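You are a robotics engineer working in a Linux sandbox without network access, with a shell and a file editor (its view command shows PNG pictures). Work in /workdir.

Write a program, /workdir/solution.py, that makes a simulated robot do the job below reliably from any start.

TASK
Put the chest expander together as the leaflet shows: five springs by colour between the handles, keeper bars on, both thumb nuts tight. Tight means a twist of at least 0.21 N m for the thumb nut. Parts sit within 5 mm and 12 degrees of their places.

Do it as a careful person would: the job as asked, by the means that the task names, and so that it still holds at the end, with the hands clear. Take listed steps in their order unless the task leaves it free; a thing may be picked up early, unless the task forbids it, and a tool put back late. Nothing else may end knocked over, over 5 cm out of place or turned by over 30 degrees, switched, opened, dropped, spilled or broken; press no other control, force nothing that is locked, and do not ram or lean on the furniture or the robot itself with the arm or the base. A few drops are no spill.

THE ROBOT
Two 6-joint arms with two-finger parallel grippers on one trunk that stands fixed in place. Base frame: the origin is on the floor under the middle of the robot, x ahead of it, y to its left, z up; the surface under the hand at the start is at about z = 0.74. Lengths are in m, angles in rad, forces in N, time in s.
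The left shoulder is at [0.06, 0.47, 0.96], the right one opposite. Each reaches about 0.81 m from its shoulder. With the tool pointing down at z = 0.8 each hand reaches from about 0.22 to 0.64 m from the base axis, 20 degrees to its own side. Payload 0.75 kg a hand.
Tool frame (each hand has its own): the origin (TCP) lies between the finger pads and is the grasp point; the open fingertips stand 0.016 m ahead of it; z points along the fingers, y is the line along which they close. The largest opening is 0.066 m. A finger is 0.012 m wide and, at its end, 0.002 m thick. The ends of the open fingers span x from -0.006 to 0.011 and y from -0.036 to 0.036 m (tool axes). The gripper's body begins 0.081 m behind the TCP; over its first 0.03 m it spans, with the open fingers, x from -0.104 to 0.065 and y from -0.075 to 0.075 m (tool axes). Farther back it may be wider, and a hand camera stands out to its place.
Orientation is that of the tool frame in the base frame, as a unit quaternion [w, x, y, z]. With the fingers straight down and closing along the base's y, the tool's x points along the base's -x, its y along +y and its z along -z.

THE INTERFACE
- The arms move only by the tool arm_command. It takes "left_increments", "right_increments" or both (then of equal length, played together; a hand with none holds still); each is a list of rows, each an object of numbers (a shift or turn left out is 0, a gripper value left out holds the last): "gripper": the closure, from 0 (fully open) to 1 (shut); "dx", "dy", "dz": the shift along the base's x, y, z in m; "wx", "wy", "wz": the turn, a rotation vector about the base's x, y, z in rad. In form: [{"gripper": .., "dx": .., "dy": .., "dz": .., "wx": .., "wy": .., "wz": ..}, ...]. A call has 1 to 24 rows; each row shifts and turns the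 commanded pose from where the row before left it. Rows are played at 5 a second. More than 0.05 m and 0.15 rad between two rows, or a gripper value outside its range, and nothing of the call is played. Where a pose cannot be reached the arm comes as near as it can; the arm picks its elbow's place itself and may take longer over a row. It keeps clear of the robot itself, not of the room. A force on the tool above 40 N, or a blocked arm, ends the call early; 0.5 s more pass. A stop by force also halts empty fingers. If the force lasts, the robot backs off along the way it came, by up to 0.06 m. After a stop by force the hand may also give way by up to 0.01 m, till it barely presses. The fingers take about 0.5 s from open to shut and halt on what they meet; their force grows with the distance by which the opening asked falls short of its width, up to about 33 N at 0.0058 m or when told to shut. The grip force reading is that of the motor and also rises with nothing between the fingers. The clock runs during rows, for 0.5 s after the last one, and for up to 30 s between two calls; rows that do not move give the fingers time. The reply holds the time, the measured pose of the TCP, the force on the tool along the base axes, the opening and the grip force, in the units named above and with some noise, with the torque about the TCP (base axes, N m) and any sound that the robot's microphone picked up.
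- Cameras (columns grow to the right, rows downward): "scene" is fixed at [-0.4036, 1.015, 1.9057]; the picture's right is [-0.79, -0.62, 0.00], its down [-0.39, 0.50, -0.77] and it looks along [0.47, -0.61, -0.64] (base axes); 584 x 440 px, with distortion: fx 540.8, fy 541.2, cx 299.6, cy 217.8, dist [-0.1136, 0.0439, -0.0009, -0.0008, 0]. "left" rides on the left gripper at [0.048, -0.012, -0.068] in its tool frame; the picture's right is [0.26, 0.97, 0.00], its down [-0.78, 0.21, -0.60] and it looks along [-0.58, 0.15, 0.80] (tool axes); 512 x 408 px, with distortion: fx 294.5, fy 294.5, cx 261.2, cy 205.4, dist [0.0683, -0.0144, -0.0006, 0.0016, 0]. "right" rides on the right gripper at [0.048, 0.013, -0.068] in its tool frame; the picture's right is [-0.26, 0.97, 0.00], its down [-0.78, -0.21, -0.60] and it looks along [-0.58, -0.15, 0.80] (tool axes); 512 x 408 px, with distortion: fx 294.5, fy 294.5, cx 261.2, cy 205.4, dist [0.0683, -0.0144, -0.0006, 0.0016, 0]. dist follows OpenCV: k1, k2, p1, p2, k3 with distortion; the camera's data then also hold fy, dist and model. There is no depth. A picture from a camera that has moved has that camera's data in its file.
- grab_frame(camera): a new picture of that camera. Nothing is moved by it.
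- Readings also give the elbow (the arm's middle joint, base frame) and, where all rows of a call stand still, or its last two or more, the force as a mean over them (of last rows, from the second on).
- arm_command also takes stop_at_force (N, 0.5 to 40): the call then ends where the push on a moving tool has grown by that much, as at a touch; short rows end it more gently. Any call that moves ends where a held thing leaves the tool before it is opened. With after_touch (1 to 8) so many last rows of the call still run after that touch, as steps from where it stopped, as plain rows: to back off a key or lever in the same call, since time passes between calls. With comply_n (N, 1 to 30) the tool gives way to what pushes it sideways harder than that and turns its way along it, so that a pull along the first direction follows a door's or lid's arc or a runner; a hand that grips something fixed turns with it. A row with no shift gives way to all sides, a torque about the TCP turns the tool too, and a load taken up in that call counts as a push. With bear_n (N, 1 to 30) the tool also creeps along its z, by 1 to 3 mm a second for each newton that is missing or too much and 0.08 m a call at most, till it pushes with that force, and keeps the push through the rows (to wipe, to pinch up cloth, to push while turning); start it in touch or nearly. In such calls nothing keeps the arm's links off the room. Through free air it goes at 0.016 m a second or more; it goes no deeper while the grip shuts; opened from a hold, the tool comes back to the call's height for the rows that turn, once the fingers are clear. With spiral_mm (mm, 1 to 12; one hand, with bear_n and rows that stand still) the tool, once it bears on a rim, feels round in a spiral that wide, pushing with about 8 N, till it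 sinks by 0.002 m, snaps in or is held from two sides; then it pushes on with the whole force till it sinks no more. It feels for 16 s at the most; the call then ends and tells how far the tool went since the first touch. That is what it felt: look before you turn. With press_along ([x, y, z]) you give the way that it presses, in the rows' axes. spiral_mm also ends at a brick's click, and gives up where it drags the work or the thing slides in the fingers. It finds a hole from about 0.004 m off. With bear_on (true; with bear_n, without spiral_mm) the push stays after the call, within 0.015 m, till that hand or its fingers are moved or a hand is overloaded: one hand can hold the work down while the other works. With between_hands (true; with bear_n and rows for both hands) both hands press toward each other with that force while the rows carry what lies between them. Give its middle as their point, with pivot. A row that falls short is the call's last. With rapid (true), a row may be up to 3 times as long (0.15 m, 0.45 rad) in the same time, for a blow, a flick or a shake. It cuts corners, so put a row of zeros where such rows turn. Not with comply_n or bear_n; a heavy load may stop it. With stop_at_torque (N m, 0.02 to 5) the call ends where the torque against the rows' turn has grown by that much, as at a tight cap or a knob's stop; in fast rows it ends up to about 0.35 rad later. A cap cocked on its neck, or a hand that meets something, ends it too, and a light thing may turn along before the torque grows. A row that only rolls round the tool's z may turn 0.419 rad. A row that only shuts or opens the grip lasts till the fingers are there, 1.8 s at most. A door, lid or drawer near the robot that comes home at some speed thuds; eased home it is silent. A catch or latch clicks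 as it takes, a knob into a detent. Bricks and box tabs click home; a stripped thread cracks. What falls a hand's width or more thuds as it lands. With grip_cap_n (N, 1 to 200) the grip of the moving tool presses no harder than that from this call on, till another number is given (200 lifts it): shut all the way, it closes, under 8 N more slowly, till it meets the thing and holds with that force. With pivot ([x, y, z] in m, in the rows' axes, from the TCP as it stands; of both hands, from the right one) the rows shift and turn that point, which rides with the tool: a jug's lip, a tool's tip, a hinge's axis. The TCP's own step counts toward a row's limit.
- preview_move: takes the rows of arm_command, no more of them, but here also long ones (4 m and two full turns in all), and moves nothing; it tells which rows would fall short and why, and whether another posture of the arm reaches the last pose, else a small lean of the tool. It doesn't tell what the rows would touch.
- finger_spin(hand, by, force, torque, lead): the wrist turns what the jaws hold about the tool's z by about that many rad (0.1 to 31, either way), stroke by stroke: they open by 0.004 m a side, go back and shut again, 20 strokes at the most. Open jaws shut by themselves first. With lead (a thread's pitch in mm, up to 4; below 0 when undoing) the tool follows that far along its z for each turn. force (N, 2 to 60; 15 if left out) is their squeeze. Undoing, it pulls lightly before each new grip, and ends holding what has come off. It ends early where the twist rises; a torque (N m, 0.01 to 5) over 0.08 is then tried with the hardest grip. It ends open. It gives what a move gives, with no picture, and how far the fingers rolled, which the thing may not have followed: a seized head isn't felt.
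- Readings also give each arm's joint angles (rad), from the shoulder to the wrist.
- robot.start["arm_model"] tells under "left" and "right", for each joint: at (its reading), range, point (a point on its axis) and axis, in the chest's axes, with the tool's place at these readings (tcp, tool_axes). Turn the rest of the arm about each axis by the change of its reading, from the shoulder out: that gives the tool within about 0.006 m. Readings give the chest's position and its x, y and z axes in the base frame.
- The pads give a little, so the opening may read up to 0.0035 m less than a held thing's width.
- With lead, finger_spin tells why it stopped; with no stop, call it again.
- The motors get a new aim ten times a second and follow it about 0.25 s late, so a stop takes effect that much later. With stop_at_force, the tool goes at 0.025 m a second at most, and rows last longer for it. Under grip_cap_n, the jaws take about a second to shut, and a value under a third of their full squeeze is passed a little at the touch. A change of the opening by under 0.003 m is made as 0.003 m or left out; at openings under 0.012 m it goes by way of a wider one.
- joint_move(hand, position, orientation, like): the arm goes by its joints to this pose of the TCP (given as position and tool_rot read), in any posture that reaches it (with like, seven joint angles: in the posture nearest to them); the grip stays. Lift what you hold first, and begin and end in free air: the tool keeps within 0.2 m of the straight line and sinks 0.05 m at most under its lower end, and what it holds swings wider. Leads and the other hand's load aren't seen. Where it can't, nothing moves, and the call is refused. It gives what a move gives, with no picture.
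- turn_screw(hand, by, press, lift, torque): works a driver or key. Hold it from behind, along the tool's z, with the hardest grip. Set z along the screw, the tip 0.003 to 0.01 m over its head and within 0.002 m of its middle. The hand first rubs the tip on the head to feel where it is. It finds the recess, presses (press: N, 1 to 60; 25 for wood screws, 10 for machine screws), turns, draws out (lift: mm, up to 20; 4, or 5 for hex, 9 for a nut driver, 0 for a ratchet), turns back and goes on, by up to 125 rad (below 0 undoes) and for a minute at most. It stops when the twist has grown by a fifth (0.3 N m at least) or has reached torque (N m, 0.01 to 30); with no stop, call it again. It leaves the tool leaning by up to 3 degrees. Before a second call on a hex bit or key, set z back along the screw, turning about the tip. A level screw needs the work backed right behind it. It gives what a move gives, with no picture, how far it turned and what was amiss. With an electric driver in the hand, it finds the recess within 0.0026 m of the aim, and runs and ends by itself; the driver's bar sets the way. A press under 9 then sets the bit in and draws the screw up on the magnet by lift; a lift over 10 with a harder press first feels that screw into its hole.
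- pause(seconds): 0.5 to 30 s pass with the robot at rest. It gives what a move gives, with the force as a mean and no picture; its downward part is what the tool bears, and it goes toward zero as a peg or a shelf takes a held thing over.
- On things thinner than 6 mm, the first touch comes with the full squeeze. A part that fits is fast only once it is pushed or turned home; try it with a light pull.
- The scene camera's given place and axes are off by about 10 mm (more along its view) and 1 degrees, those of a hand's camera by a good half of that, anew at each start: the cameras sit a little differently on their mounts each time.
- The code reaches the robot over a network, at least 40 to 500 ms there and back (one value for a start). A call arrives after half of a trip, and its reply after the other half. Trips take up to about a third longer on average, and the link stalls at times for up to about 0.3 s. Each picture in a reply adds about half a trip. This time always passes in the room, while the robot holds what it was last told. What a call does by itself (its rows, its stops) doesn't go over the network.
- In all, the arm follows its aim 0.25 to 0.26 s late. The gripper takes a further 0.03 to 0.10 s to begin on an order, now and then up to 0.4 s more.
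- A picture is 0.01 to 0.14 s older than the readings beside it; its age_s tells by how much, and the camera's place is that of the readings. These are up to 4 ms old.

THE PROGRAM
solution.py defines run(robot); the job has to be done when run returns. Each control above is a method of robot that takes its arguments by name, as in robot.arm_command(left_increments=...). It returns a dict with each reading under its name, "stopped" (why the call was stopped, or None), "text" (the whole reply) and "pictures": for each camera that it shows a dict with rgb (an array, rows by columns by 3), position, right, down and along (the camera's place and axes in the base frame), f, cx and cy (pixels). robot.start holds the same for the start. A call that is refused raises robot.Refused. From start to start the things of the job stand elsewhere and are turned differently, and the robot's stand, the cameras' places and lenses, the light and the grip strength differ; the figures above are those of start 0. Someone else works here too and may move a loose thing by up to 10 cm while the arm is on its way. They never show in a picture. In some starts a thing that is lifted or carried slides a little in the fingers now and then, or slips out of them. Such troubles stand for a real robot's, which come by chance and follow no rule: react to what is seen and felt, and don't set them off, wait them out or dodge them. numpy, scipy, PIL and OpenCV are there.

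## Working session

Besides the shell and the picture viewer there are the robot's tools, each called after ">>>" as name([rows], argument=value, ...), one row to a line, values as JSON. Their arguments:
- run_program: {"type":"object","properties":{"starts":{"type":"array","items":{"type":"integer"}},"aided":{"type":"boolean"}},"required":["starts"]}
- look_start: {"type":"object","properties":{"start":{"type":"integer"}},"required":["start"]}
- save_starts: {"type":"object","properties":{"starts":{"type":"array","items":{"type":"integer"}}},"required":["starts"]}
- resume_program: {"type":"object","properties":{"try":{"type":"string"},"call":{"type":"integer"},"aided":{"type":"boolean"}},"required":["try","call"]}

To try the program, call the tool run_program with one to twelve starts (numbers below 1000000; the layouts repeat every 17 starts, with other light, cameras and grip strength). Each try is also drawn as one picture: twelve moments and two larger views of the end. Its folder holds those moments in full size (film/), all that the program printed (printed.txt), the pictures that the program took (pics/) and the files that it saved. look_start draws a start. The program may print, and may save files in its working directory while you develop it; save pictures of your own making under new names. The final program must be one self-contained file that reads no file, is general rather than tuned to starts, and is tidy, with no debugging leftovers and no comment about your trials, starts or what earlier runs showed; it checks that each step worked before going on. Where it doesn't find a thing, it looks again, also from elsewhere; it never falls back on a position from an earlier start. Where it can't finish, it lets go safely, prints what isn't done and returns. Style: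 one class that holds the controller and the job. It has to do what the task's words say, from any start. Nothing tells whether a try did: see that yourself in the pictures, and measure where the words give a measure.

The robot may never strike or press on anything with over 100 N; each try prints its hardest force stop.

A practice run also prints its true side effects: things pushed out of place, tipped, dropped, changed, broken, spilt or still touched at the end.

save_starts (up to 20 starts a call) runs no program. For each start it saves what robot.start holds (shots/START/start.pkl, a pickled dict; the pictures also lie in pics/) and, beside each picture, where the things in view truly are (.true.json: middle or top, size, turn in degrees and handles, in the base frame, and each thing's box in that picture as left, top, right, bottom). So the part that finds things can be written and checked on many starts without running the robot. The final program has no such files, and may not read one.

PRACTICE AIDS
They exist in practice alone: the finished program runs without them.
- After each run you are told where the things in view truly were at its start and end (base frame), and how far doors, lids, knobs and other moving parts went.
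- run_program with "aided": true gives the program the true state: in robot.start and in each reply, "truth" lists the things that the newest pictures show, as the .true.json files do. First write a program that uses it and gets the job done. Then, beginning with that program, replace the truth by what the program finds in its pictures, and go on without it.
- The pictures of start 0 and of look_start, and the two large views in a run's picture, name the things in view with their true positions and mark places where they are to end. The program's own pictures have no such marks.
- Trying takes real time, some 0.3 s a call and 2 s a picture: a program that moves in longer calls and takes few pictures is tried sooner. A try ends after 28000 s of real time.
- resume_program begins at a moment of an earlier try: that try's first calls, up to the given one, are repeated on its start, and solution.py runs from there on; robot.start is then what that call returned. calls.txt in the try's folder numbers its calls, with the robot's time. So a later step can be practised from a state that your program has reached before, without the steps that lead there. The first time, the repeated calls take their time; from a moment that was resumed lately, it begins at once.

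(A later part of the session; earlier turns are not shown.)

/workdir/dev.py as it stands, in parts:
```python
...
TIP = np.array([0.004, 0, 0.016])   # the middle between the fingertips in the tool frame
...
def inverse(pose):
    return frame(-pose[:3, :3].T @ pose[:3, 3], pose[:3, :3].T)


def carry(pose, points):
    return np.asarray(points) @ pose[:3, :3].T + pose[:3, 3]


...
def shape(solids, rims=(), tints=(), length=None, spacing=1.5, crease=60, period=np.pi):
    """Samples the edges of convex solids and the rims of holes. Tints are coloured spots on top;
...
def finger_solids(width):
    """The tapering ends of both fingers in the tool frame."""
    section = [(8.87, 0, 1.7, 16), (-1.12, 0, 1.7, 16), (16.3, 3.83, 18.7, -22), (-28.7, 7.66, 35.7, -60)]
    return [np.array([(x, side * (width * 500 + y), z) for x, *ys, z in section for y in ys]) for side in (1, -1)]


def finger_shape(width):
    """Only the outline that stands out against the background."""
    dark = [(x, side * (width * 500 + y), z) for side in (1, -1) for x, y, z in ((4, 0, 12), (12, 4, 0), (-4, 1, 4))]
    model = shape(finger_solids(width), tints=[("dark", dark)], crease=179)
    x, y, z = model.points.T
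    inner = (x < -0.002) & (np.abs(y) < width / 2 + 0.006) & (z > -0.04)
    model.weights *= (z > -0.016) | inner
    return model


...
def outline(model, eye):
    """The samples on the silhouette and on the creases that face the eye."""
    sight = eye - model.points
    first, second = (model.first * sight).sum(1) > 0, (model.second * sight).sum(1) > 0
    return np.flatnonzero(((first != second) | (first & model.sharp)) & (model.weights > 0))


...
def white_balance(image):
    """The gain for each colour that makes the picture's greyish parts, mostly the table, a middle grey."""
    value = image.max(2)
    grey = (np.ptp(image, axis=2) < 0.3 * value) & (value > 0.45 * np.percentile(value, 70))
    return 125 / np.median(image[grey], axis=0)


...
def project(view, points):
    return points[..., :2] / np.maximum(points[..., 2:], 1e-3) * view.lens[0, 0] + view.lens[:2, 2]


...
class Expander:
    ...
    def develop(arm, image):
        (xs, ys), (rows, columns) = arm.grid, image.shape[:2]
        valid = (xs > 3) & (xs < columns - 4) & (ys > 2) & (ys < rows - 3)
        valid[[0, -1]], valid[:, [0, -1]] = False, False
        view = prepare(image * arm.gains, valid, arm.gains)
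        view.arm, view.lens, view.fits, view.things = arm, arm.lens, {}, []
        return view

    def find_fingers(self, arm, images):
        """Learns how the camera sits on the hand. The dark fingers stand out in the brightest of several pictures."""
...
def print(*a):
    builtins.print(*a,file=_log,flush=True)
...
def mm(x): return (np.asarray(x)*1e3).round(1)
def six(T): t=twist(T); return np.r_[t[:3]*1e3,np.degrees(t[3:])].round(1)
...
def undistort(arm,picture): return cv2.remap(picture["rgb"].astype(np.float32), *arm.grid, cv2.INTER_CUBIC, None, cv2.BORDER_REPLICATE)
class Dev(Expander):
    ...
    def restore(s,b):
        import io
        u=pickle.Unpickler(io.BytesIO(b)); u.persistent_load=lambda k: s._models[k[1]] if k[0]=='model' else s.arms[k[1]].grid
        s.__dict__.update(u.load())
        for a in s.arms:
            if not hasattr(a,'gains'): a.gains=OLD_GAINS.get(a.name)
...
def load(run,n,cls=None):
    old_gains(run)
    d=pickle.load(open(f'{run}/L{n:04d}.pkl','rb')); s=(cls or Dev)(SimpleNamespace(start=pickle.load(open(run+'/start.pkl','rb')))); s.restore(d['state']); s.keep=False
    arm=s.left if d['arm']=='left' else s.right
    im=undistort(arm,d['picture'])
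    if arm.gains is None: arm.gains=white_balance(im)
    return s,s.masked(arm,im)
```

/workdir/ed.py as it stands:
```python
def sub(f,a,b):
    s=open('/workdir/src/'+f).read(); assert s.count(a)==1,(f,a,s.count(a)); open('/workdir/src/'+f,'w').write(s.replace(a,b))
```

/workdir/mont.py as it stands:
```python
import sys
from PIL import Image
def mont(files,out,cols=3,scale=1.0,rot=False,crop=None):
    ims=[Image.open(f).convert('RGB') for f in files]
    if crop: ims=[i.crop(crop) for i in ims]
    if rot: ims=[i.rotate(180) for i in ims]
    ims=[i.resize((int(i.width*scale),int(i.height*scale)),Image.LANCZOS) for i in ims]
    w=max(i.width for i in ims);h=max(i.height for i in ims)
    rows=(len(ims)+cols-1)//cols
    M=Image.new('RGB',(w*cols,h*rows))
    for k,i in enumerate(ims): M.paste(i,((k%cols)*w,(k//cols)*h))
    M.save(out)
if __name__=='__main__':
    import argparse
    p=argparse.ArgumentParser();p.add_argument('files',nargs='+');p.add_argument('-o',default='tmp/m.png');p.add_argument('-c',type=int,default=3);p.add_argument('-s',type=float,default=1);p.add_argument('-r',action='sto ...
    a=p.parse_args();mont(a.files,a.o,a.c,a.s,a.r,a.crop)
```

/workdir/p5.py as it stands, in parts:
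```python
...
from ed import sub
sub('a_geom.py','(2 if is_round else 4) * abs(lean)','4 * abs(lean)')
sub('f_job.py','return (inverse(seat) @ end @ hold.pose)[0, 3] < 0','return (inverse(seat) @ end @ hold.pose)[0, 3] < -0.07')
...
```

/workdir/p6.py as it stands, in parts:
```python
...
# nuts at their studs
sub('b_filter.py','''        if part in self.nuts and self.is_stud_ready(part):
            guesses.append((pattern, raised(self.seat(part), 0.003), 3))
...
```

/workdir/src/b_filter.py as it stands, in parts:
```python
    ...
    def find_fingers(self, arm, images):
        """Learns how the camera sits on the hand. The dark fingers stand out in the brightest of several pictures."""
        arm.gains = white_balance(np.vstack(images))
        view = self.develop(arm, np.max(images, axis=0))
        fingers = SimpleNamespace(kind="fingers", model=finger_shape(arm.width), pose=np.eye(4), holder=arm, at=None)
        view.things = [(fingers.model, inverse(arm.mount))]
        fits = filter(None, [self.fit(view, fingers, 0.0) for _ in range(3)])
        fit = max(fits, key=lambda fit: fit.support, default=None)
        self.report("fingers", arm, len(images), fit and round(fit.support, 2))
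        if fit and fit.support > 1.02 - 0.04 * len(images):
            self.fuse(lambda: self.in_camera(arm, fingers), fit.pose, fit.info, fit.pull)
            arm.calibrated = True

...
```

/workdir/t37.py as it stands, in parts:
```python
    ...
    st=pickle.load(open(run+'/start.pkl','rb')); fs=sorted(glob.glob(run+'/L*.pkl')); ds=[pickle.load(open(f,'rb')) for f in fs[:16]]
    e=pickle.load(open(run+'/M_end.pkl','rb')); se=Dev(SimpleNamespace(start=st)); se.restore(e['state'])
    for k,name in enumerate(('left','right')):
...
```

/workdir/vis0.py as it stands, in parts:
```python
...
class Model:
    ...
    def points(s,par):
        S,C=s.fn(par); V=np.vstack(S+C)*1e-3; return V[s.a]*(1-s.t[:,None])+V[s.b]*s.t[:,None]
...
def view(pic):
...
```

```bash
cd /workdir && cat > t42.py <<'E'
import sys,glob
from dev import *
import dev
dev.print=lambda *a: None
ims=[]
for run,name in [a.split(':') for a in sys.argv[1:]]:
    run='runs/'+run
    st=pickle.load(open(run+'/start.pkl','rb')); fs=sorted(glob.glob(run+'/L*.pkl')); ds=[pickle.load(open(f,'rb')) for f in fs[:16]]
    s=Dev(SimpleNamespace(start=st)); arm=s.left if name=='left' else s.right; m0=arm.mount
    pics=[undistort(arm,d['picture']) for d in ds if d['arm']==name][:3]
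    arm.gains=white_balance(np.vstack(pics)); view=s.develop(arm,np.max(pics,axis=0))
    fingers = SimpleNamespace(kind="fingers", model=finger_shape(arm.width), pose=np.eye(4), holder=arm, at=None)
    view.things = [(fingers.model, inverse(arm.mount))]
    fits=[s.fit(view,fingers,0.0) for _ in range(8)]
    for f in fits: builtins.print(run,round(f.support,3),six(inverse(m0)@inverse(f.pose)),mm(carry(inverse(f.pose)@inverse(m0),TIP)-TIP))
    f=min(fits,key=lambda f:f.support); g=max(fits,key=lambda f:f.support)
    im=cv2.resize(np.clip(view.image,0,255).astype(np.uint8),None,fx=3,fy=3,interpolation=cv2.INTER_CUBIC)
    for fit,c in ((f,(255,0,0)),(g,(0,255,0))):
        ch=outline(fingers.model,inverse(fit.pose)[:3,3])
        for u in project(view,carry(fit.pose,fingers.model.points[ch])): cv2.circle(im,(int((u[0]+.5)*3),int((u[1]+.5)*3)),1,c,-1)
    ims.append(im[450:])
cv2.imwrite('tmp/m.png',np.vstack(ims)[...,::-1])
E
OMP_NUM_THREADS=1 python3 t42.py 028_start223:right
```

```text
runs/028_start223 0.932 [ 1.1 -1.7  1.5  0.5  1.5 -0.6] [0.4 3.6 2.6]
runs/028_start223 0.932 [ 1.1 -1.7  1.5  0.5  1.5 -0.6] [0.4 3.6 2.6]
runs/028_start223 0.932 [ 1.1 -1.7  1.5  0.5  1.5 -0.6] [0.4 3.6 2.6]
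runs/028_start223 0.932 [ 1.1 -1.7  1.5  0.5  1.5 -0.6] [0.4 3.6 2.6]
runs/028_start223 0.932 [ 1.1 -1.7  1.5  0.5  1.5 -0.6] [0.4 3.6 2.6]
runs/028_start223 0.932 [ 1.1 -1.7  1.5  0.5  1.5 -0.6] [0.4 3.6 2.6]
runs/028_start223 0.932 [ 1.1 -1.7  1.5  0.5  1.5 -0.6] [0.4 3.6 2.6]
runs/028_start223 0.932 [ 1.1 -1.7  1.5  0.5  1.5 -0.6] [0.4 3.6 2.6]
```

View /workdir/tmp/m.png

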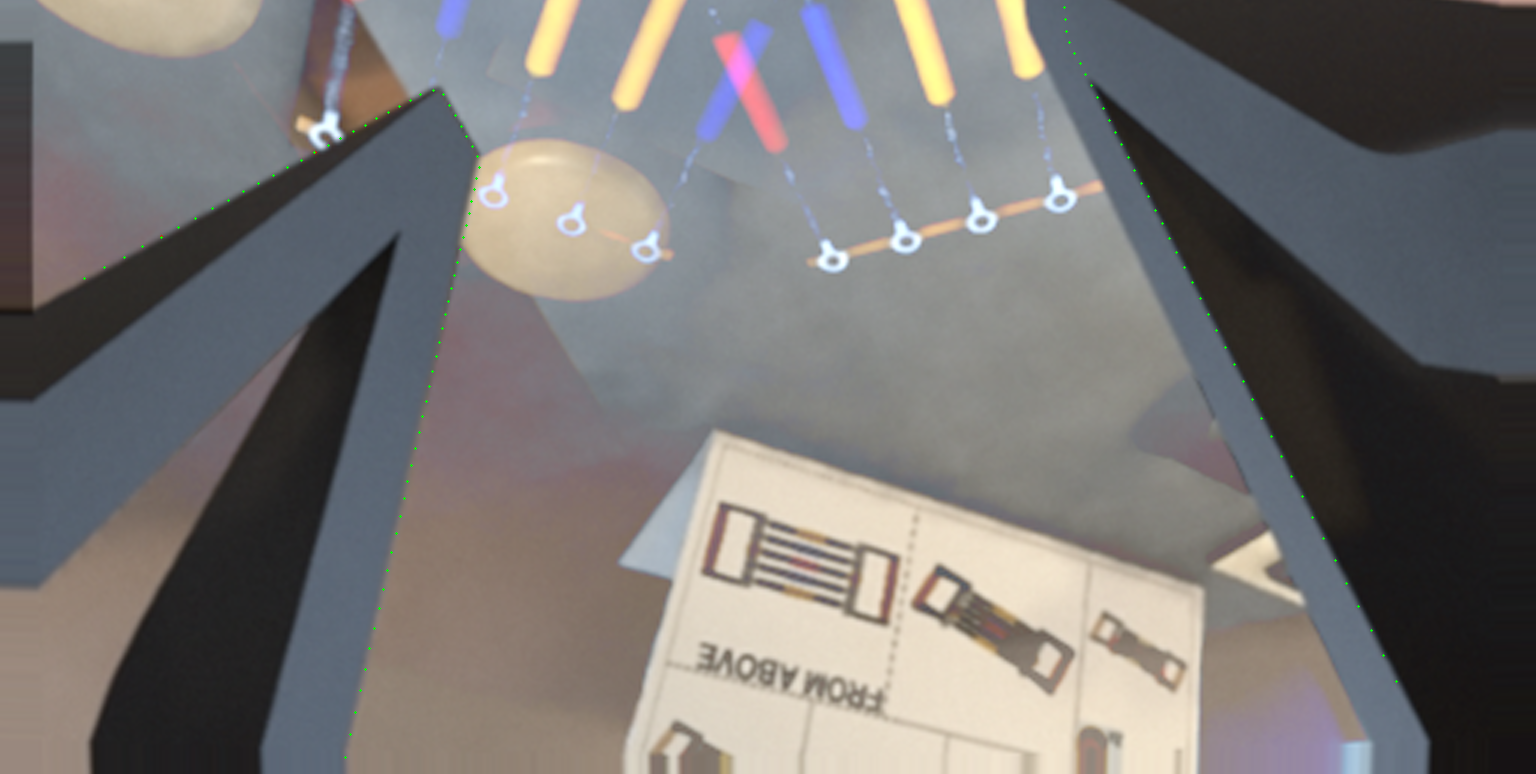

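```bash
cd /workdir && cat > t43.py <<'E'
import sys,glob
from dev import *
import dev
dev.print=lambda *a: None
ims=[]; store={}
for run in sorted(glob.glob('runs/028_start*')):
  st=pickle.load(open(run+'/start.pkl','rb')); fs=sorted(glob.glob(run+'/L*.pkl')); ds=[pickle.load(open(f,'rb')) for f in fs[:20]]
  e=pickle.load(open(run+'/M_end.pkl','rb')); se=Dev(SimpleNamespace(start=st)); se.restore(e['state'])
  for k,name in enumerate(('left','right')):
    s=Dev(SimpleNamespace(start=st)); arm=s.arms[k]
    pics=[undistort(arm,d['picture']) for d in ds if d['arm']==name][:3]
    arm.gains=white_balance(np.vstack(pics)); view=s.develop(arm,np.max(pics,axis=0))
    im=np.clip(view.image,0,255).astype(np.uint8)[120:].copy(); cv2.putText(im,run[-3:]+name[0],(200,280),0,0.8,(0,255,0),2)
    ims.append(cv2.resize(im,None,fx=0.75,fy=0.75,interpolation=cv2.INTER_AREA))
cv2.imwrite('tmp/m.png',np.vstack([np.hstack(ims[i:i+4]) for i in range(0,len(ims),4)])[...,::-1])
E
OMP_NUM_THREADS=1 python3 t43.py
```

```text
(no output)
```

View /workdir/tmp/m.png

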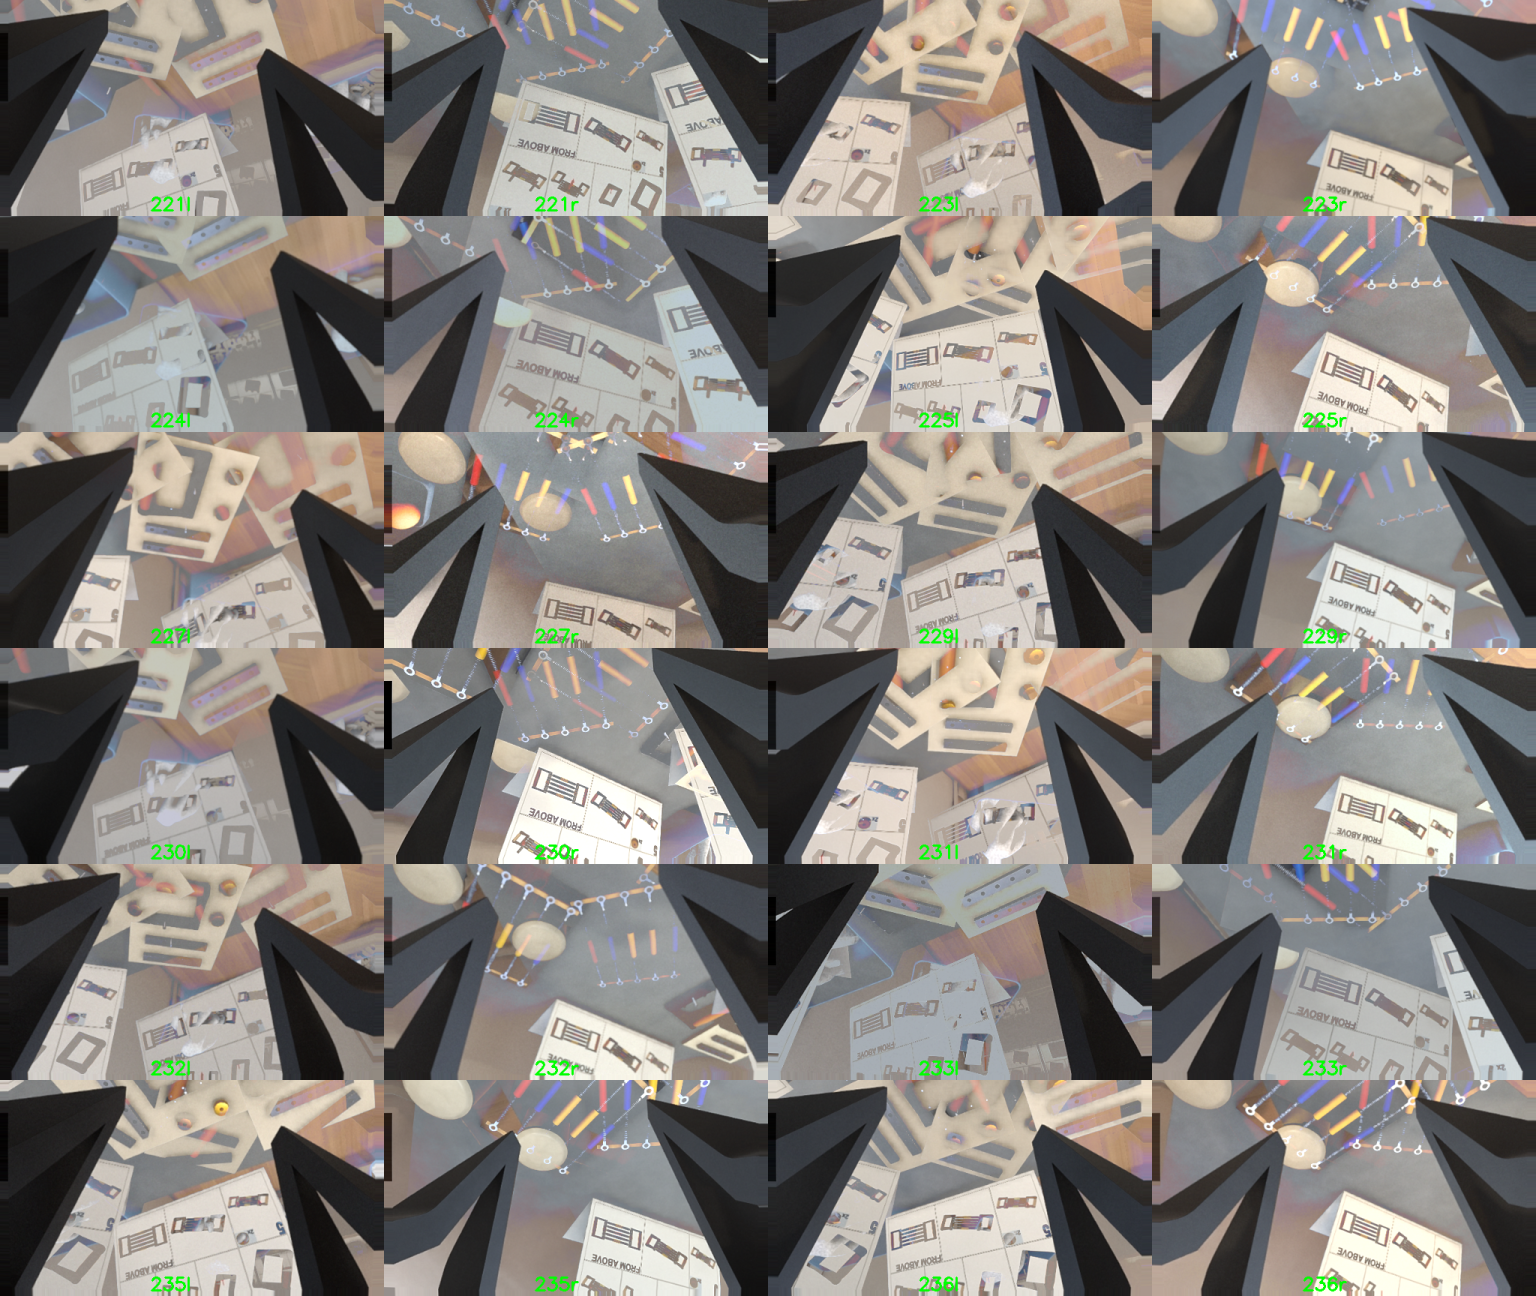

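```bash
cd /workdir && cat > t44.py <<'E'
import sys,glob
from dev import *
import dev
dev.print=lambda *a: None
ims=[]
for r,k in (('225',1),('236',1),('229',1),('223',0),('229',0),('233',1)):
    run='runs/028_start'+r; name=('left','right')[k]
    st=pickle.load(open(run+'/start.pkl','rb')); fs=sorted(glob.glob(run+'/L*.pkl')); ds=[pickle.load(open(f,'rb')) for f in fs[:20]]
    s=Dev(SimpleNamespace(start=st)); arm=s.arms[k]; s.report=lambda *a: None
    pics=[undistort(arm,d['picture']) for d in ds if d['arm']==name][:3]
    s.find_fingers(arm,pics); view=s.develop(arm,np.max(pics,axis=0))
    row=[]
    for side in (1,-1):
        x,z=np.meshgrid(np.arange(-35,25,0.125),np.arange(20,-60,-0.125))
        P=np.stack([x,side*(arm.width*500+0.1008*(16-z)),z],-1)*1e-3
        u=project(view,carry(inverse(arm.mount),P)).astype(np.float32)
        im=cv2.remap(np.clip(view.image*2,0,255).astype(np.uint8),u[...,0],u[...,1],cv2.INTER_CUBIC)
        im[::80,::4]=(0,255,0); im[::4,40::80]=(0,255,0)
        row.append(cv2.resize(im,None,fx=0.5,fy=0.5,interpolation=cv2.INTER_AREA) if r!='225' else cv2.resize(im,None,fx=0.5,fy=0.5,interpolation=cv2.INTER_AREA))
        if r=='225': cv2.imwrite(f'tmp/f{side}.png',im[...,::-1])
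    ims.append(np.vstack(row))
cv2.imwrite('tmp/m.png',np.hstack(ims)[...,::-1])
E
OMP_NUM_THREADS=1 python3 t44.py; python3 mont.py tmp/f1.png tmp/f-1.png -c 2 -s 1.5 -o tmp/m2.png
```

```text
(no output)
```

View /workdir/tmp/m2.png

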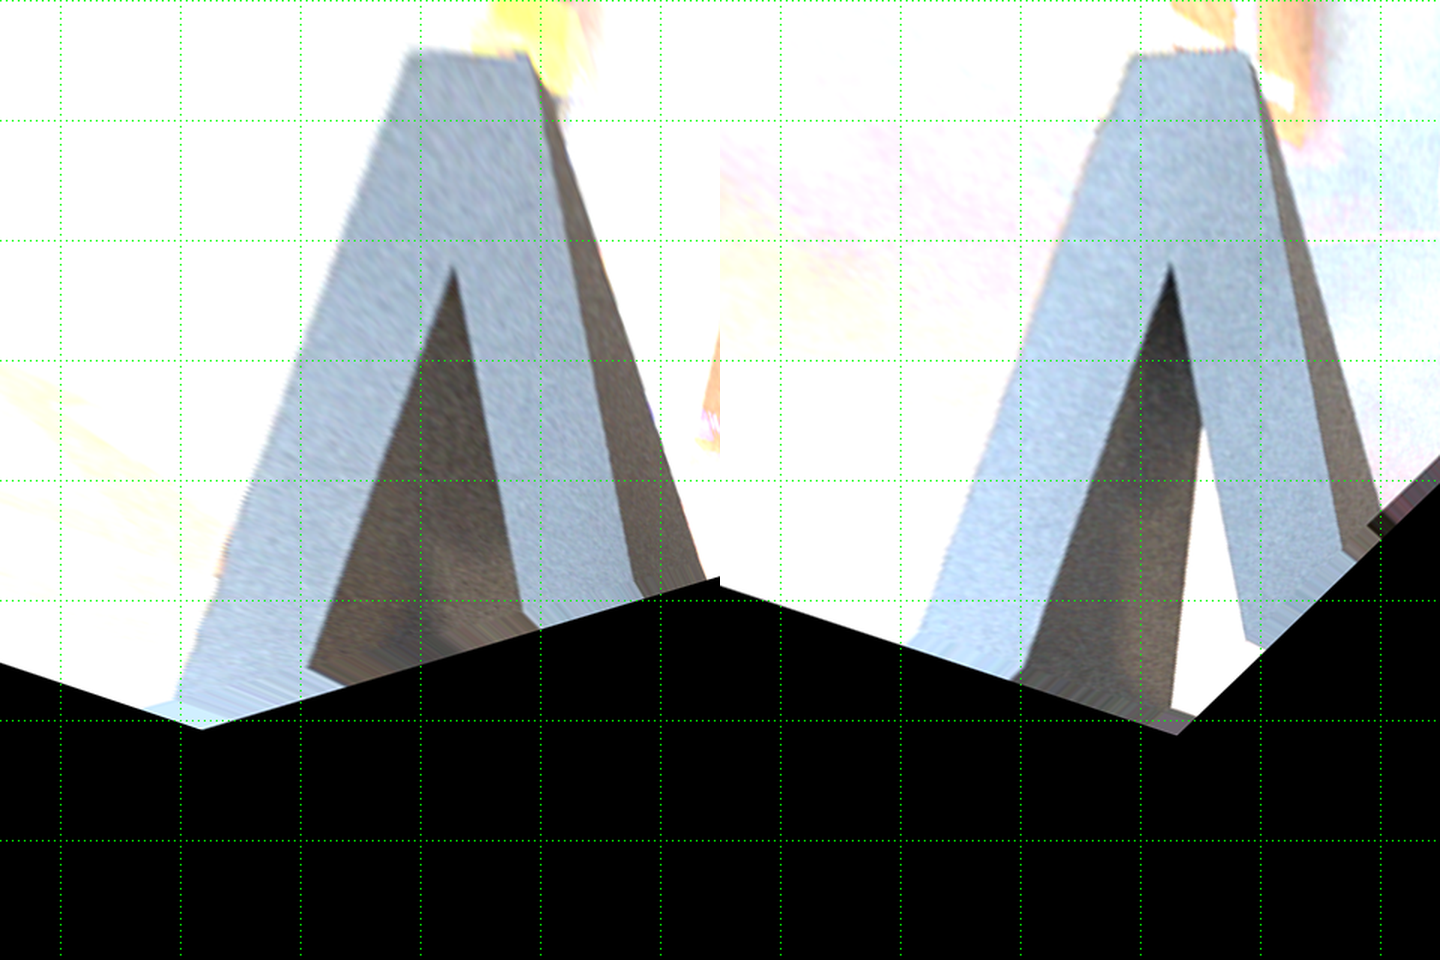

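```bash
cd /workdir && cp -r src tmp/src_1740 && python3 - <<'E'
import sys; sys.path.insert(0,'/workdir')
from ed import sub
sub('a_geom.py','''    """Only the outline that stands out against the background."""
    dark = [(x, side * (width * 500 + y), z) for side in (1, -1) for x, y, z in ((4, 0, 12), (12, 4, 0), (-4, 1, 4))]
    model = shape(finger_solids(width), tints=[("dark", dark)], crease=179)
    x, y, z = model.points.T
    inner = (x < -0.002) & (np.abs(y) < width / 2 + 0.006) & (z > -0.04)
    model.weights *= (z > -0.016) | inner
    return model
''','''    """Only the outline that stands out against the background, and the hollow in each finger's inner face."""
    def mirrored(points):
        return [np.array([(x, side * (width * 500 + y), z) for x, y, z in points[::side]]) for side in (1, -1)]

    dark = np.vstack(mirrored([(4, 0, 12), (12, 4, 0), (-4, 1, 4)]))
    hollows = mirrored([(2.7, 1.8, -2.1), (-12.9, 6.1, -45), (11.2, 6.1, -45)])
    model = shape(finger_solids(width), hollows, [("dark", dark)], crease=179)
    x, y, z = model.points.T
    inner = (x < -0.002) & (np.abs(y) < width / 2 + 0.006)
    model.weights *= (z > -0.016) | (inner | model.sharp) & (z > -0.04)
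    model.trust = model.weights * np.where(model.sharp, 0.2, 1)             # in dim light the hollows hardly show
    return model
''')
E
python3 build.py; cat > t45.py <<'E'
import sys,glob
from dev import *
import dev
dev.print=lambda *a: None
for run in sorted(glob.glob(sys.argv[1])):
    st=pickle.load(open(run+'/start.pkl','rb')); fs=sorted(glob.glob(run+'/L*.pkl')); ds=[pickle.load(open(f,'rb')) for f in fs[:20]]
    e=pickle.load(open(run+'/M_end.pkl','rb')); se=Dev(SimpleNamespace(start=st)); se.restore(e['state'])
    for k,name in enumerate(('left','right')):
        o=[]
        for n in (1,2,3):
            s=Dev(SimpleNamespace(start=st)); arm=s.arms[k]; m0=arm.mount
            pics=[undistort(arm,d['picture']) for d in ds if d['arm']==name][:n]
            arm.gains=white_balance(np.vstack(pics)); view=s.develop(arm,np.max(pics,axis=0))
            fingers = SimpleNamespace(kind="fingers", model=finger_shape(arm.width), pose=np.eye(4), holder=arm, at=None)
            view.things = [(fingers.model, inverse(arm.mount))]
            f=max(filter(None,[s.fit(view,fingers,0.0) for _ in range(3)]),key=lambda f:f.likeness)
            o+=[f'{f.likeness:.2f} {f.support:.2f}',mm(carry(se.arms[k].mount@f.pose,TIP)-TIP)]
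        builtins.print(run[5:],name[0],*o)
E
OMP_NUM_THREADS=1 python3 t45.py 'runs/028_start*'
```

```text
028_start221 l 0.99 0.99 [-0.4 -0.   0. ] 1.00 1.00 [-0.4 -0.   0.1] 1.00 1.00 [-0.4 -0.   0. ]
028_start221 r 0.96 0.99 [-0.   0.   0.4] 0.93 0.98 [-0.   0.   0.5] 1.00 1.00 [-0.  -0.   0.6]
028_start223 l 0.95 0.96 [-0.1 -0.  -0.2] 0.90 0.97 [-0.1 -0.  -0.1] 1.00 1.00 [-0.1 -0.  -0.1]
028_start223 r 0.98 0.98 [-1.4 -2.1  4.9] 0.99 0.99 [-1.5 -2.   5.2] 0.97 0.97 [-1.6 -2.   5.3]
028_start224 l 0.97 0.97 [-0.2 -0.1 -0. ] 0.96 0.99 [-0.2 -0.1 -0. ] 1.00 1.00 [-0.2 -0.1  0. ]
028_start224 r 0.92 0.97 [-0.2  0.1  0.2] 0.91 0.97 [-0.2  0.1  0.3] 0.99 0.99 [-0.2  0.1  0.4]
028_start225 l 0.96 0.96 [-0.2  0.   0.1] 0.96 0.99 [-0.2  0.   0.2] 1.00 1.00 [-0.2  0.   0.1]
028_start225 r 0.86 0.91 [-0.2  0.   0.4] 0.96 0.96 [-0.2  0.   0.5] 1.00 1.00 [-0.2  0.   0.4]
028_start227 l 0.95 0.95 [-0.2 -0.  -0. ] 0.94 0.98 [-0.2 -0.1  0. ] 1.00 1.00 [-0.2 -0.1 -0.1]
028_start227 r 0.95 0.95 [-0.3 -0.2  0.6] 0.98 0.98 [-0.4 -0.2  0.8] 0.96 0.96 [-0.4 -0.1  0.7]
028_start229 l 0.98 0.98 [-0.2 -0.1  0.1] 0.95 0.99 [-0.2 -0.1  0.1] 1.00 1.00 [-0.2 -0.   0.1]
028_start229 r 0.97 0.97 [-0.1  0.   0.2] 0.99 0.99 [-0.1  0.   0.2] 1.00 1.00 [-0.1  0.1  0.2]
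028_start230 l 0.99 1.00 [-0.2 -0.  -0.1] 1.00 1.00 [-0.2 -0.   0. ] 0.99 1.00 [-0.2 -0.  -0. ]
028_start230 r 0.93 0.98 [-0.2 -0.1  0.5] 0.91 0.97 [-0.3 -0.1  0.6] 1.00 1.00 [-0.3 -0.1  0.6]
028_start231 l 0.97 0.97 [-0.   0.   0.2] 1.00 1.00 [-0.   0.   0.2] 1.00 1.00 [-0.   0.1  0.2]
028_start231 r 0.97 0.97 [-0.2  0.   0.2] 0.99 0.99 [-0.3  0.1  0.5] 0.97 0.97 [-0.2  0.1  0.3]
028_start232 l 0.96 0.98 [-0.3 -0.1  0.1] 0.96 0.98 [-0.3 -0.2  0.2] 1.00 1.00 [-0.3 -0.1  0.2]
028_start232 r 0.97 0.98 [-0.3 -0.   0.1] 0.98 0.98 [-0.4  0.   0.4] 0.98 0.98 [-0.4  0.   0.4]
028_start233 l 0.99 1.00 [-0.2 -0.1  0.1] 0.97 0.99 [-0.2 -0.1  0.1] 0.95 0.98 [-0.2 -0.   0. ]
028_start233 r 0.99 0.99 [-0.1 -0.   0.1] 1.00 1.00 [-0.1 -0.   0.1] 1.00 1.00 [-0.1 -0.   0.2]
028_start235 l 0.96 0.99 [-0.2  0.   0.2] 0.95 0.98 [-0.2  0.   0.2] 1.00 1.00 [-0.2  0.   0.2]
028_start235 r 0.98 0.98 [-0.3  0.1  0.2] 0.99 0.99 [-0.3  0.1  0.3] 1.00 1.00 [-0.3  0.1  0.3]
028_start236 l 0.97 0.98 [-0.2 -0.1  0.1] 0.91 0.97 [-0.2 -0.1  0.2] 1.00 1.00 [-0.2 -0.1  0.1]
028_start236 r 0.97 0.97 [-0.3 -0.   0.6] 0.98 0.98 [-0.3 -0.   0.6] 0.99 0.99 [-0.3 -0.   0.6]
```

```bash
cd /workdir && ls runs | cut -d_ -f1 | uniq -c | tr '\n' ' '; OMP_NUM_THREADS=1 timeout 550 python3 t45.py 'runs/02[47]_start*' 2>&1 | tail -50
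```

```text
      1 002       1 003       2 004       1 005       1 006       6 007       2 008       6 009       1 010       1 011       1 012       1 013       1 014       1 015       1 016       1 017       1 018       1 019       1 020       1 021      12 022       2 023      12 024       1 026      12 027      12 028 024_start13 l 0.99 0.99 [-0.  -0.   0.1] 1.00 1.00 [-0.  -0.   0.1] 1.00 1.00 [ 0.  -0.   0.1]
Traceback (most recent call last):
  File "/workdir/t45.py", line 13, in <module>
    arm.gains=white_balance(np.vstack(pics)); view=s.develop(arm,np.max(pics,axis=0))
                            ~~~~~~~~~^^^^^^
ValueError: need at least one array to concatenate
```

```bash
cd /workdir && sed -i "s/    for k,name in enumerate(('left','right')):/    for k,name in enumerate(('left','right')):\n        if not any(d['arm']==name for d in ds): continue/" t45.py && OMP_NUM_THREADS=1 timeout 570 python3 t45.py 'runs/02[47]_start*' 2>&1 | tail -50
```

```text
024_start13 l 0.99 0.99 [-0.  -0.   0.1] 1.00 1.00 [-0.  -0.   0.1] 1.00 1.00 [ 0.  -0.   0.1]
024_start14 l 0.98 0.98 [-0.3  0.   0.3] 1.00 1.00 [-0.2  0.   0.2] 1.00 1.00 [-0.2  0.   0.2]
024_start14 r 0.97 0.97 [-0.4  0.   0.4] 0.99 0.99 [-0.3  0.   0.4] 0.99 0.99 [-0.4  0.   0.4]
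024_start15 l 0.88 0.95 [-0.2 -0.1  0.2] 0.94 0.98 [-0.2 -0.1  0.2] 0.91 0.97 [-0.2 -0.1  0.2]
024_start15 r 0.93 0.96 [-0.3  0.   0.4] 0.94 0.98 [-0.3  0.   0.4] 0.94 0.98 [-0.3  0.   0.4]
024_start16 l 0.98 0.98 [-0.4 -0.   0.4] 1.00 1.00 [-0.4 -0.   0.4] 1.00 1.00 [-0.4 -0.   0.4]
024_start16 r 0.96 0.96 [-0.2 -0.   0.2] 0.99 1.00 [-0.2 -0.   0.2] 1.00 1.00 [-0.2 -0.   0.3]
024_start17 l 0.99 0.99 [-0.2 -0.1  0.1] 1.00 1.00 [-0.2 -0.1  0.1] 1.00 1.00 [-0.2 -0.1  0.1]
024_start17 r 0.91 0.95 [-0.   0.   0.5] 0.94 0.98 [-0.1  0.1  0.6] 0.93 0.98 [-0.1  0.   0.5]
024_start18 l 0.95 0.97 [-0.1 -0.   0.3] 0.96 0.99 [-0.1 -0.   0.3] 0.96 0.99 [-0.1 -0.   0.3]
024_start18 r 0.96 0.99 [ 0.2  0.3 -0.1] 0.96 0.99 [ 0.2  0.3 -0.1] 0.96 0.99 [ 0.2  0.3 -0.1]
024_start19 l 0.95 0.97 [-0.2  0.  -0.1] 0.96 0.99 [-0.2  0.  -0.1] 0.96 0.99 [-0.2  0.  -0. ]
024_start19 r 0.98 0.98 [-0.2 -0.1  0.4] 0.99 0.99 [-0.2 -0.1  0.4] 0.99 0.99 [-0.2 -0.1  0.3]
024_start21 l 0.98 0.99 [-0.1 -0.1  0.1] 0.99 1.00 [-0.1 -0.1  0.1] 0.97 0.99 [-0.1 -0.1  0.1]
024_start21 r 0.96 0.96 [-0.1  0.1  0.1] 0.90 0.93 [-0.1  0.1  0.1] 0.99 1.00 [-0.1  0.1  0.2]
024_start23 l 0.97 0.97 [-0.4 -0.   0.1] 1.00 1.00 [-0.4 -0.   0. ] 1.00 1.00 [-0.4 -0.1 -0. ]
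024_start23 r 0.96 0.96 [-0.1 -0.  -0.1] 1.00 1.00 [-0.1 -0.  -0.1] 1.00 1.00 [-0.1 -0.  -0. ]
024_start26 l 0.95 0.96 [-0.2 -0.  -0.1] 0.97 0.99 [-0.2 -0.  -0.1] 0.97 0.99 [-0.2 -0.  -0.1]
024_start26 r 0.94 0.98 [-0.3 -0.   0.5] 0.95 0.98 [-0.3 -0.   0.5] 0.96 0.99 [-0.3 -0.   0.5]
024_start27 l 0.88 0.95 [-0.1  0.   0. ] 0.90 0.97 [-0.1  0.   0.1] 0.88 0.96 [-0.1  0.   0. ]
024_start27 r 0.86 0.92 [-0.5 -0.   1.5] 0.89 0.96 [-0.5 -0.   1.5] 0.88 0.96 [-0.5 -0.   1.5]
024_start28 l 0.94 0.95 [-0.1 -0.   0. ] 0.96 0.99 [-0. -0. -0.] 0.96 0.99 [-0. -0. -0.]
024_start28 r 0.89 0.95 [-0.2 -0.2  0.2] 0.96 0.99 [-0.2 -0.1  0.2] 0.94 0.98 [-0.2 -0.1  0.2]
027_start205 l 0.98 0.98 [-0.3 -0.   0.1] 0.99 1.00 [-0.3 -0.   0.1] 0.98 0.99 [-0.3 -0.1  0.1]
027_start205 r 0.90 0.94 [-0.1  0.   0.2] 0.91 0.97 [-0.1  0.   0.2] 0.99 1.00 [-0.1  0.   0.3]
027_start206 l 0.99 0.99 [-0.2 -0.1  0. ] 0.99 1.00 [-0.2 -0.1  0. ] 0.99 1.00 [-0.2 -0.1  0. ]
027_start206 r 0.97 0.99 [-0.5 -0.   0.2] 0.99 1.00 [-0.5 -0.   0.1] 0.99 1.00 [-0.5 -0.   0.1]
027_start207 l 0.97 0.97 [-0.4 -0.   0.1] 0.98 0.99 [-0.4 -0.   0.1] 0.98 0.99 [-0.4 -0.   0.1]
027_start207 r 0.92 0.96 [-0.2 -0.   0.2] 0.93 0.98 [-0.2  0.   0.2] 0.93 0.98 [-0.3  0.   0.2]
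027_start209 l 0.97 0.97 [-0.3 -0.1  0.2] 0.98 0.99 [-0.3 -0.1  0.1] 0.98 1.00 [-0.3 -0.1  0.2]
027_start209 r 1.00 1.00 [-0.2  0.   0.2] 1.00 1.00 [-0.2  0.   0.2] 1.00 1.00 [-0.2  0.   0.2]
027_start210 l 0.97 0.98 [-0.2 -0.1  0.1] 0.98 0.99 [-0.2 -0.1  0.1] 0.98 0.99 [-0.2 -0.1  0.1]
027_start210 r 0.96 0.96 [-0.2 -0.1  0.7] 0.98 0.98 [-0.2 -0.1  0.6] 0.99 0.99 [-0.2 -0.   0.6]
027_start211 l 0.96 0.97 [-0.  -0.   0.1] 0.98 1.00 [-0.  -0.   0.1] 0.98 0.99 [-0.  -0.   0.1]
027_start211 r 0.95 0.95 [-0.2  0.1  0.2] 0.97 0.99 [-0.2  0.1  0.2] 1.00 1.00 [-0.2  0.   0.2]
027_start212 l 0.97 0.99 [-0.1  0.   0.4] 0.97 0.99 [-0.1  0.   0.4] 0.97 0.99 [-0.1  0.   0.4]
027_start212 r 0.65 0.69 [-1.2 -1.9  2.4] 0.99 0.99 [ 1.4  1.9 -5.4] 0.99 0.99 [ 1.4  1.9 -5.4]
027_start214 l 0.98 0.98 [0.1 0.  0. ] 0.99 1.00 [0.1 0.  0. ] 0.99 1.00 [0. 0. 0.]
027_start214 r 0.95 0.95 [-0.2 -0.   0.3] 1.00 1.00 [-0.2 -0.   0.3] 1.00 1.00 [-0.2  0.   0.3]
027_start215 l 0.97 0.98 [-0.1 -0.1 -0. ] 0.98 0.99 [-0.1 -0.1  0. ] 0.98 0.99 [-0.1 -0.1  0. ]
027_start215 r 0.91 0.97 [-0.2  0.1  0.2] 0.94 0.98 [-0.2  0.1  0.2] 0.90 0.97 [-0.2  0.1  0.2]
027_start216 l 0.97 0.99 [-0.2 -0.1 -0.1] 0.97 0.99 [-0.2 -0.1 -0.1] 0.97 0.99 [-0.2 -0.1 -0.1]
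027_start216 r 1.00 1.00 [-0.2 -0.2  0.2] 1.00 1.00 [-0.2 -0.2  0.3] 1.00 1.00 [-0.2 -0.2  0.3]
027_start217 l 0.95 0.97 [-0.3 -0.   0. ] 0.95 0.99 [-0.3 -0.   0.1] 0.95 0.99 [-0.3 -0.   0. ]
027_start217 r 0.98 0.98 [-0.3 -0.1  0.5] 1.00 1.00 [-0.3 -0.1  0.5] 0.97 0.99 [-0.3 -0.1  0.5]
027_start220 l 0.97 0.98 [-0.2 -0.   0.1] 0.99 1.00 [-0.2 -0.   0.1] 0.99 1.00 [-0.2 -0.   0.1]
027_start220 r 0.97 0.97 [-0.1  0.   0.1] 0.99 0.99 [-0.2  0.   0.1] 0.99 0.99 [-0.2  0.   0.1]
```

```bash
cd /workdir && python3 - <<'E'
import sys; sys.path.insert(0,'/workdir')
from ed import sub
sub('b_filter.py','fit = max(fits, key=lambda fit: fit.support, default=None)','fit = max(fits, key=lambda fit: fit.likeness, default=None)')
sub('b_filter.py','fit.support > 1.02 - 0.04 * len(images)','fit.support > 1.04 - 0.035 * len(images)')
E
for r in runs/02[2478]_start*; do awk -v r=$r '/held .* spring/ { s=$0; sub(/.*\[/,"",s); sub(/\].*/,"",s); n=split(s,a," "); if (a[5]>5||a[5]<-5) print r, $0 }' $r/log.txt; done | cut -c6-120
```

```text
022_start10 288 held red spring 12.6 [-1.   2.8  0.9  9.6 10.5 -3.6]
022_start10 296 held red spring 12.6 [-1.8  3.1  1.3 10.7 12.9 -4.8]
022_start5 368 held blue spring 12.5 [-2.4 -2.4  3.  -9.1  8.   1.2]
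022_start5 375 held blue spring 12.5 [ -2.4  -2.7   2.7 -11.4   8.2   1.4]
022_start9 417 held blue spring 13.0 [-1.   0.7  1.1  3.4  5.1  0.2]
024_start15 424 held yellow spring 12.9 [-1.2  0.1  0.4  0.8  7.1  0.2]
024_start15 432 held yellow spring 12.9 [-1.1  0.2  0.2  1.   7.2  0.2]
024_start15 438 held yellow spring 12.9 [-1.1  0.2 -0.1  1.   7.4  0.2]
024_start19 307 held red spring 13.0 [-1.1 -0.3 -1.1 -1.3  6.8 -0.1]
024_start19 313 held red spring 13.0 [-1.1 -0.4 -1.2 -1.9  7.  -0. ]
024_start19 327 held red spring 13.0 [-1.1 -0.6 -1.4 -2.7  7.4  0.2]
024_start23 421 held blue spring 12.8 [-1.4 -0.2 -0.7 -0.   6.7 -0.1]
024_start23 426 held blue spring 12.8 [-1.4 -0.5 -0.8 -1.5  6.9  0. ]
024_start23 433 held blue spring 12.8 [-1.4 -0.7 -0.8 -2.1  7.1  0.1]
024_start23 439 held blue spring 12.8 [-1.3 -0.8 -0.9 -2.8  6.5  0.2]
024_start23 515 held yellow spring 12.5 [-2.   2.8 -0.4 12.2  8.5 -0.6]
024_start23 525 held yellow spring 12.5 [-2.   2.9 -0.5 13.   8.4 -0.6]
024_start23 530 held yellow spring 12.5 [-2.   2.9 -0.7 13.1  8.5 -0.6]
024_start26 343 held red spring 12.8 [-1.2  0.9 -1.   3.5  5.9  0.2]
024_start26 351 held red spring 12.8 [-1.   1.1 -0.9  4.4  5.9  0.3]
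027_start207 360 held blue spring 13.0 [-0.9 -0.2 -0.9 -0.5  5.1 -0. ]
027_start207 366 held blue spring 13.0 [-1.  -0.3 -1.  -1.   5.4  0.1]
027_start207 470 held yellow spring 13.0 [-1.1 -0.2  0.5 -0.5  5.2 -0.1]
027_start207 476 held yellow spring 13.0 [-1.2 -0.3  0.6 -0.5  5.4 -0. ]
027_start216 476 held yellow spring 13.0 [-1.9 -0.8 -0.4 -2.3  6.   0.2]
027_start216 489 held yellow spring 13.0 [-2.1 -0.9 -0.4 -3.1  6.8  0.4]
027_start216 494 held yellow spring 13.0 [-2.1 -0.9 -0.1 -3.2  7.3  0.4]
027_start216 503 held yellow spring 13.0 [-2.2 -1.  -0.2 -3.4  7.3  0.5]
027_start216 509 held yellow spring 13.0 [-2.1 -1.2 -0.1 -4.   7.2  0.5]
028_start223 557 held blue spring 11.5 [-6.9 -0.3 -5.2  4.3 18.1 -0.3]
028_start223 563 held blue spring 10.4 [-6.6 -0.7 -4.2  5.1 22.2  0.8]
028_start223 569 held blue spring 10.4 [ -9.9  -0.4 -13.8   6.6  28.9  -0.1]
028_start227 429 held blue spring 12.8 [ -5.2  -3.5   3.6 -12.1  17.6   2.4]
028_start227 436 held blue spring 12.8 [ -5.   -3.4   4.3 -13.   19.8   2.4]
028_start227 443 held blue spring 12.8 [ -4.9  -3.4   4.2 -13.2  19.9   2.5]
028_start227 507 held blue spring 12.9 [-2.1  0.2 -0.2  2.5  6.   0.5]
028_start227 513 held blue spring 12.9 [-2.2  0.4  0.3  2.9  6.4  0.2]
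028_start227 522 held blue spring 12.9 [-2.1  0.6  0.2  3.1  6.8  0. ]
028_start227 554 held blue spring 12.9 [-2.1  0.9  0.9  4.   6.5 -0.2]
028_start227 563 held blue spring 12.9 [-2.2  0.8  0.7  4.1  5.8 -0.4]
028_start227 571 held blue spring 12.9 [-2.4  0.8  0.5  4.5  5.9 -0.3]
028_start227 689 held yellow spring 12.8 [-3.8  2.1  1.2 11.1  7.3 -3.1]
028_start229 370 held blue spring 12.8 [ -3.2  -2.5   0.7 -10.3  15.8   1.3]
028_start229 375 held blue spring 12.8 [ -3.2  -2.3   0.9 -10.   15.7   1.1]
028_start229 381 held blue spring 12.8 [-3.3 -2.3  1.1 -9.7 15.7  1.1]
028_start229 392 held blue spring 12.8 [-3.4 -2.3  1.3 -9.8 16.1  1.3]
028_start235 455 held yellow spring 12.9 [-1.2  0.4 -0.5  1.5  6.   0.4]
028_start235 460 held yellow spring 12.9 [-1.1  0.6 -0.8  2.3  6.2  0.3]
028_start235 466 held yellow spring 12.9 [-1.1  0.7 -0.8  2.7  6.2  0.2]
028_start235 482 held yellow spring 12.9 [-1.2  0.8 -0.8  3.1  6.5  0.1]
```

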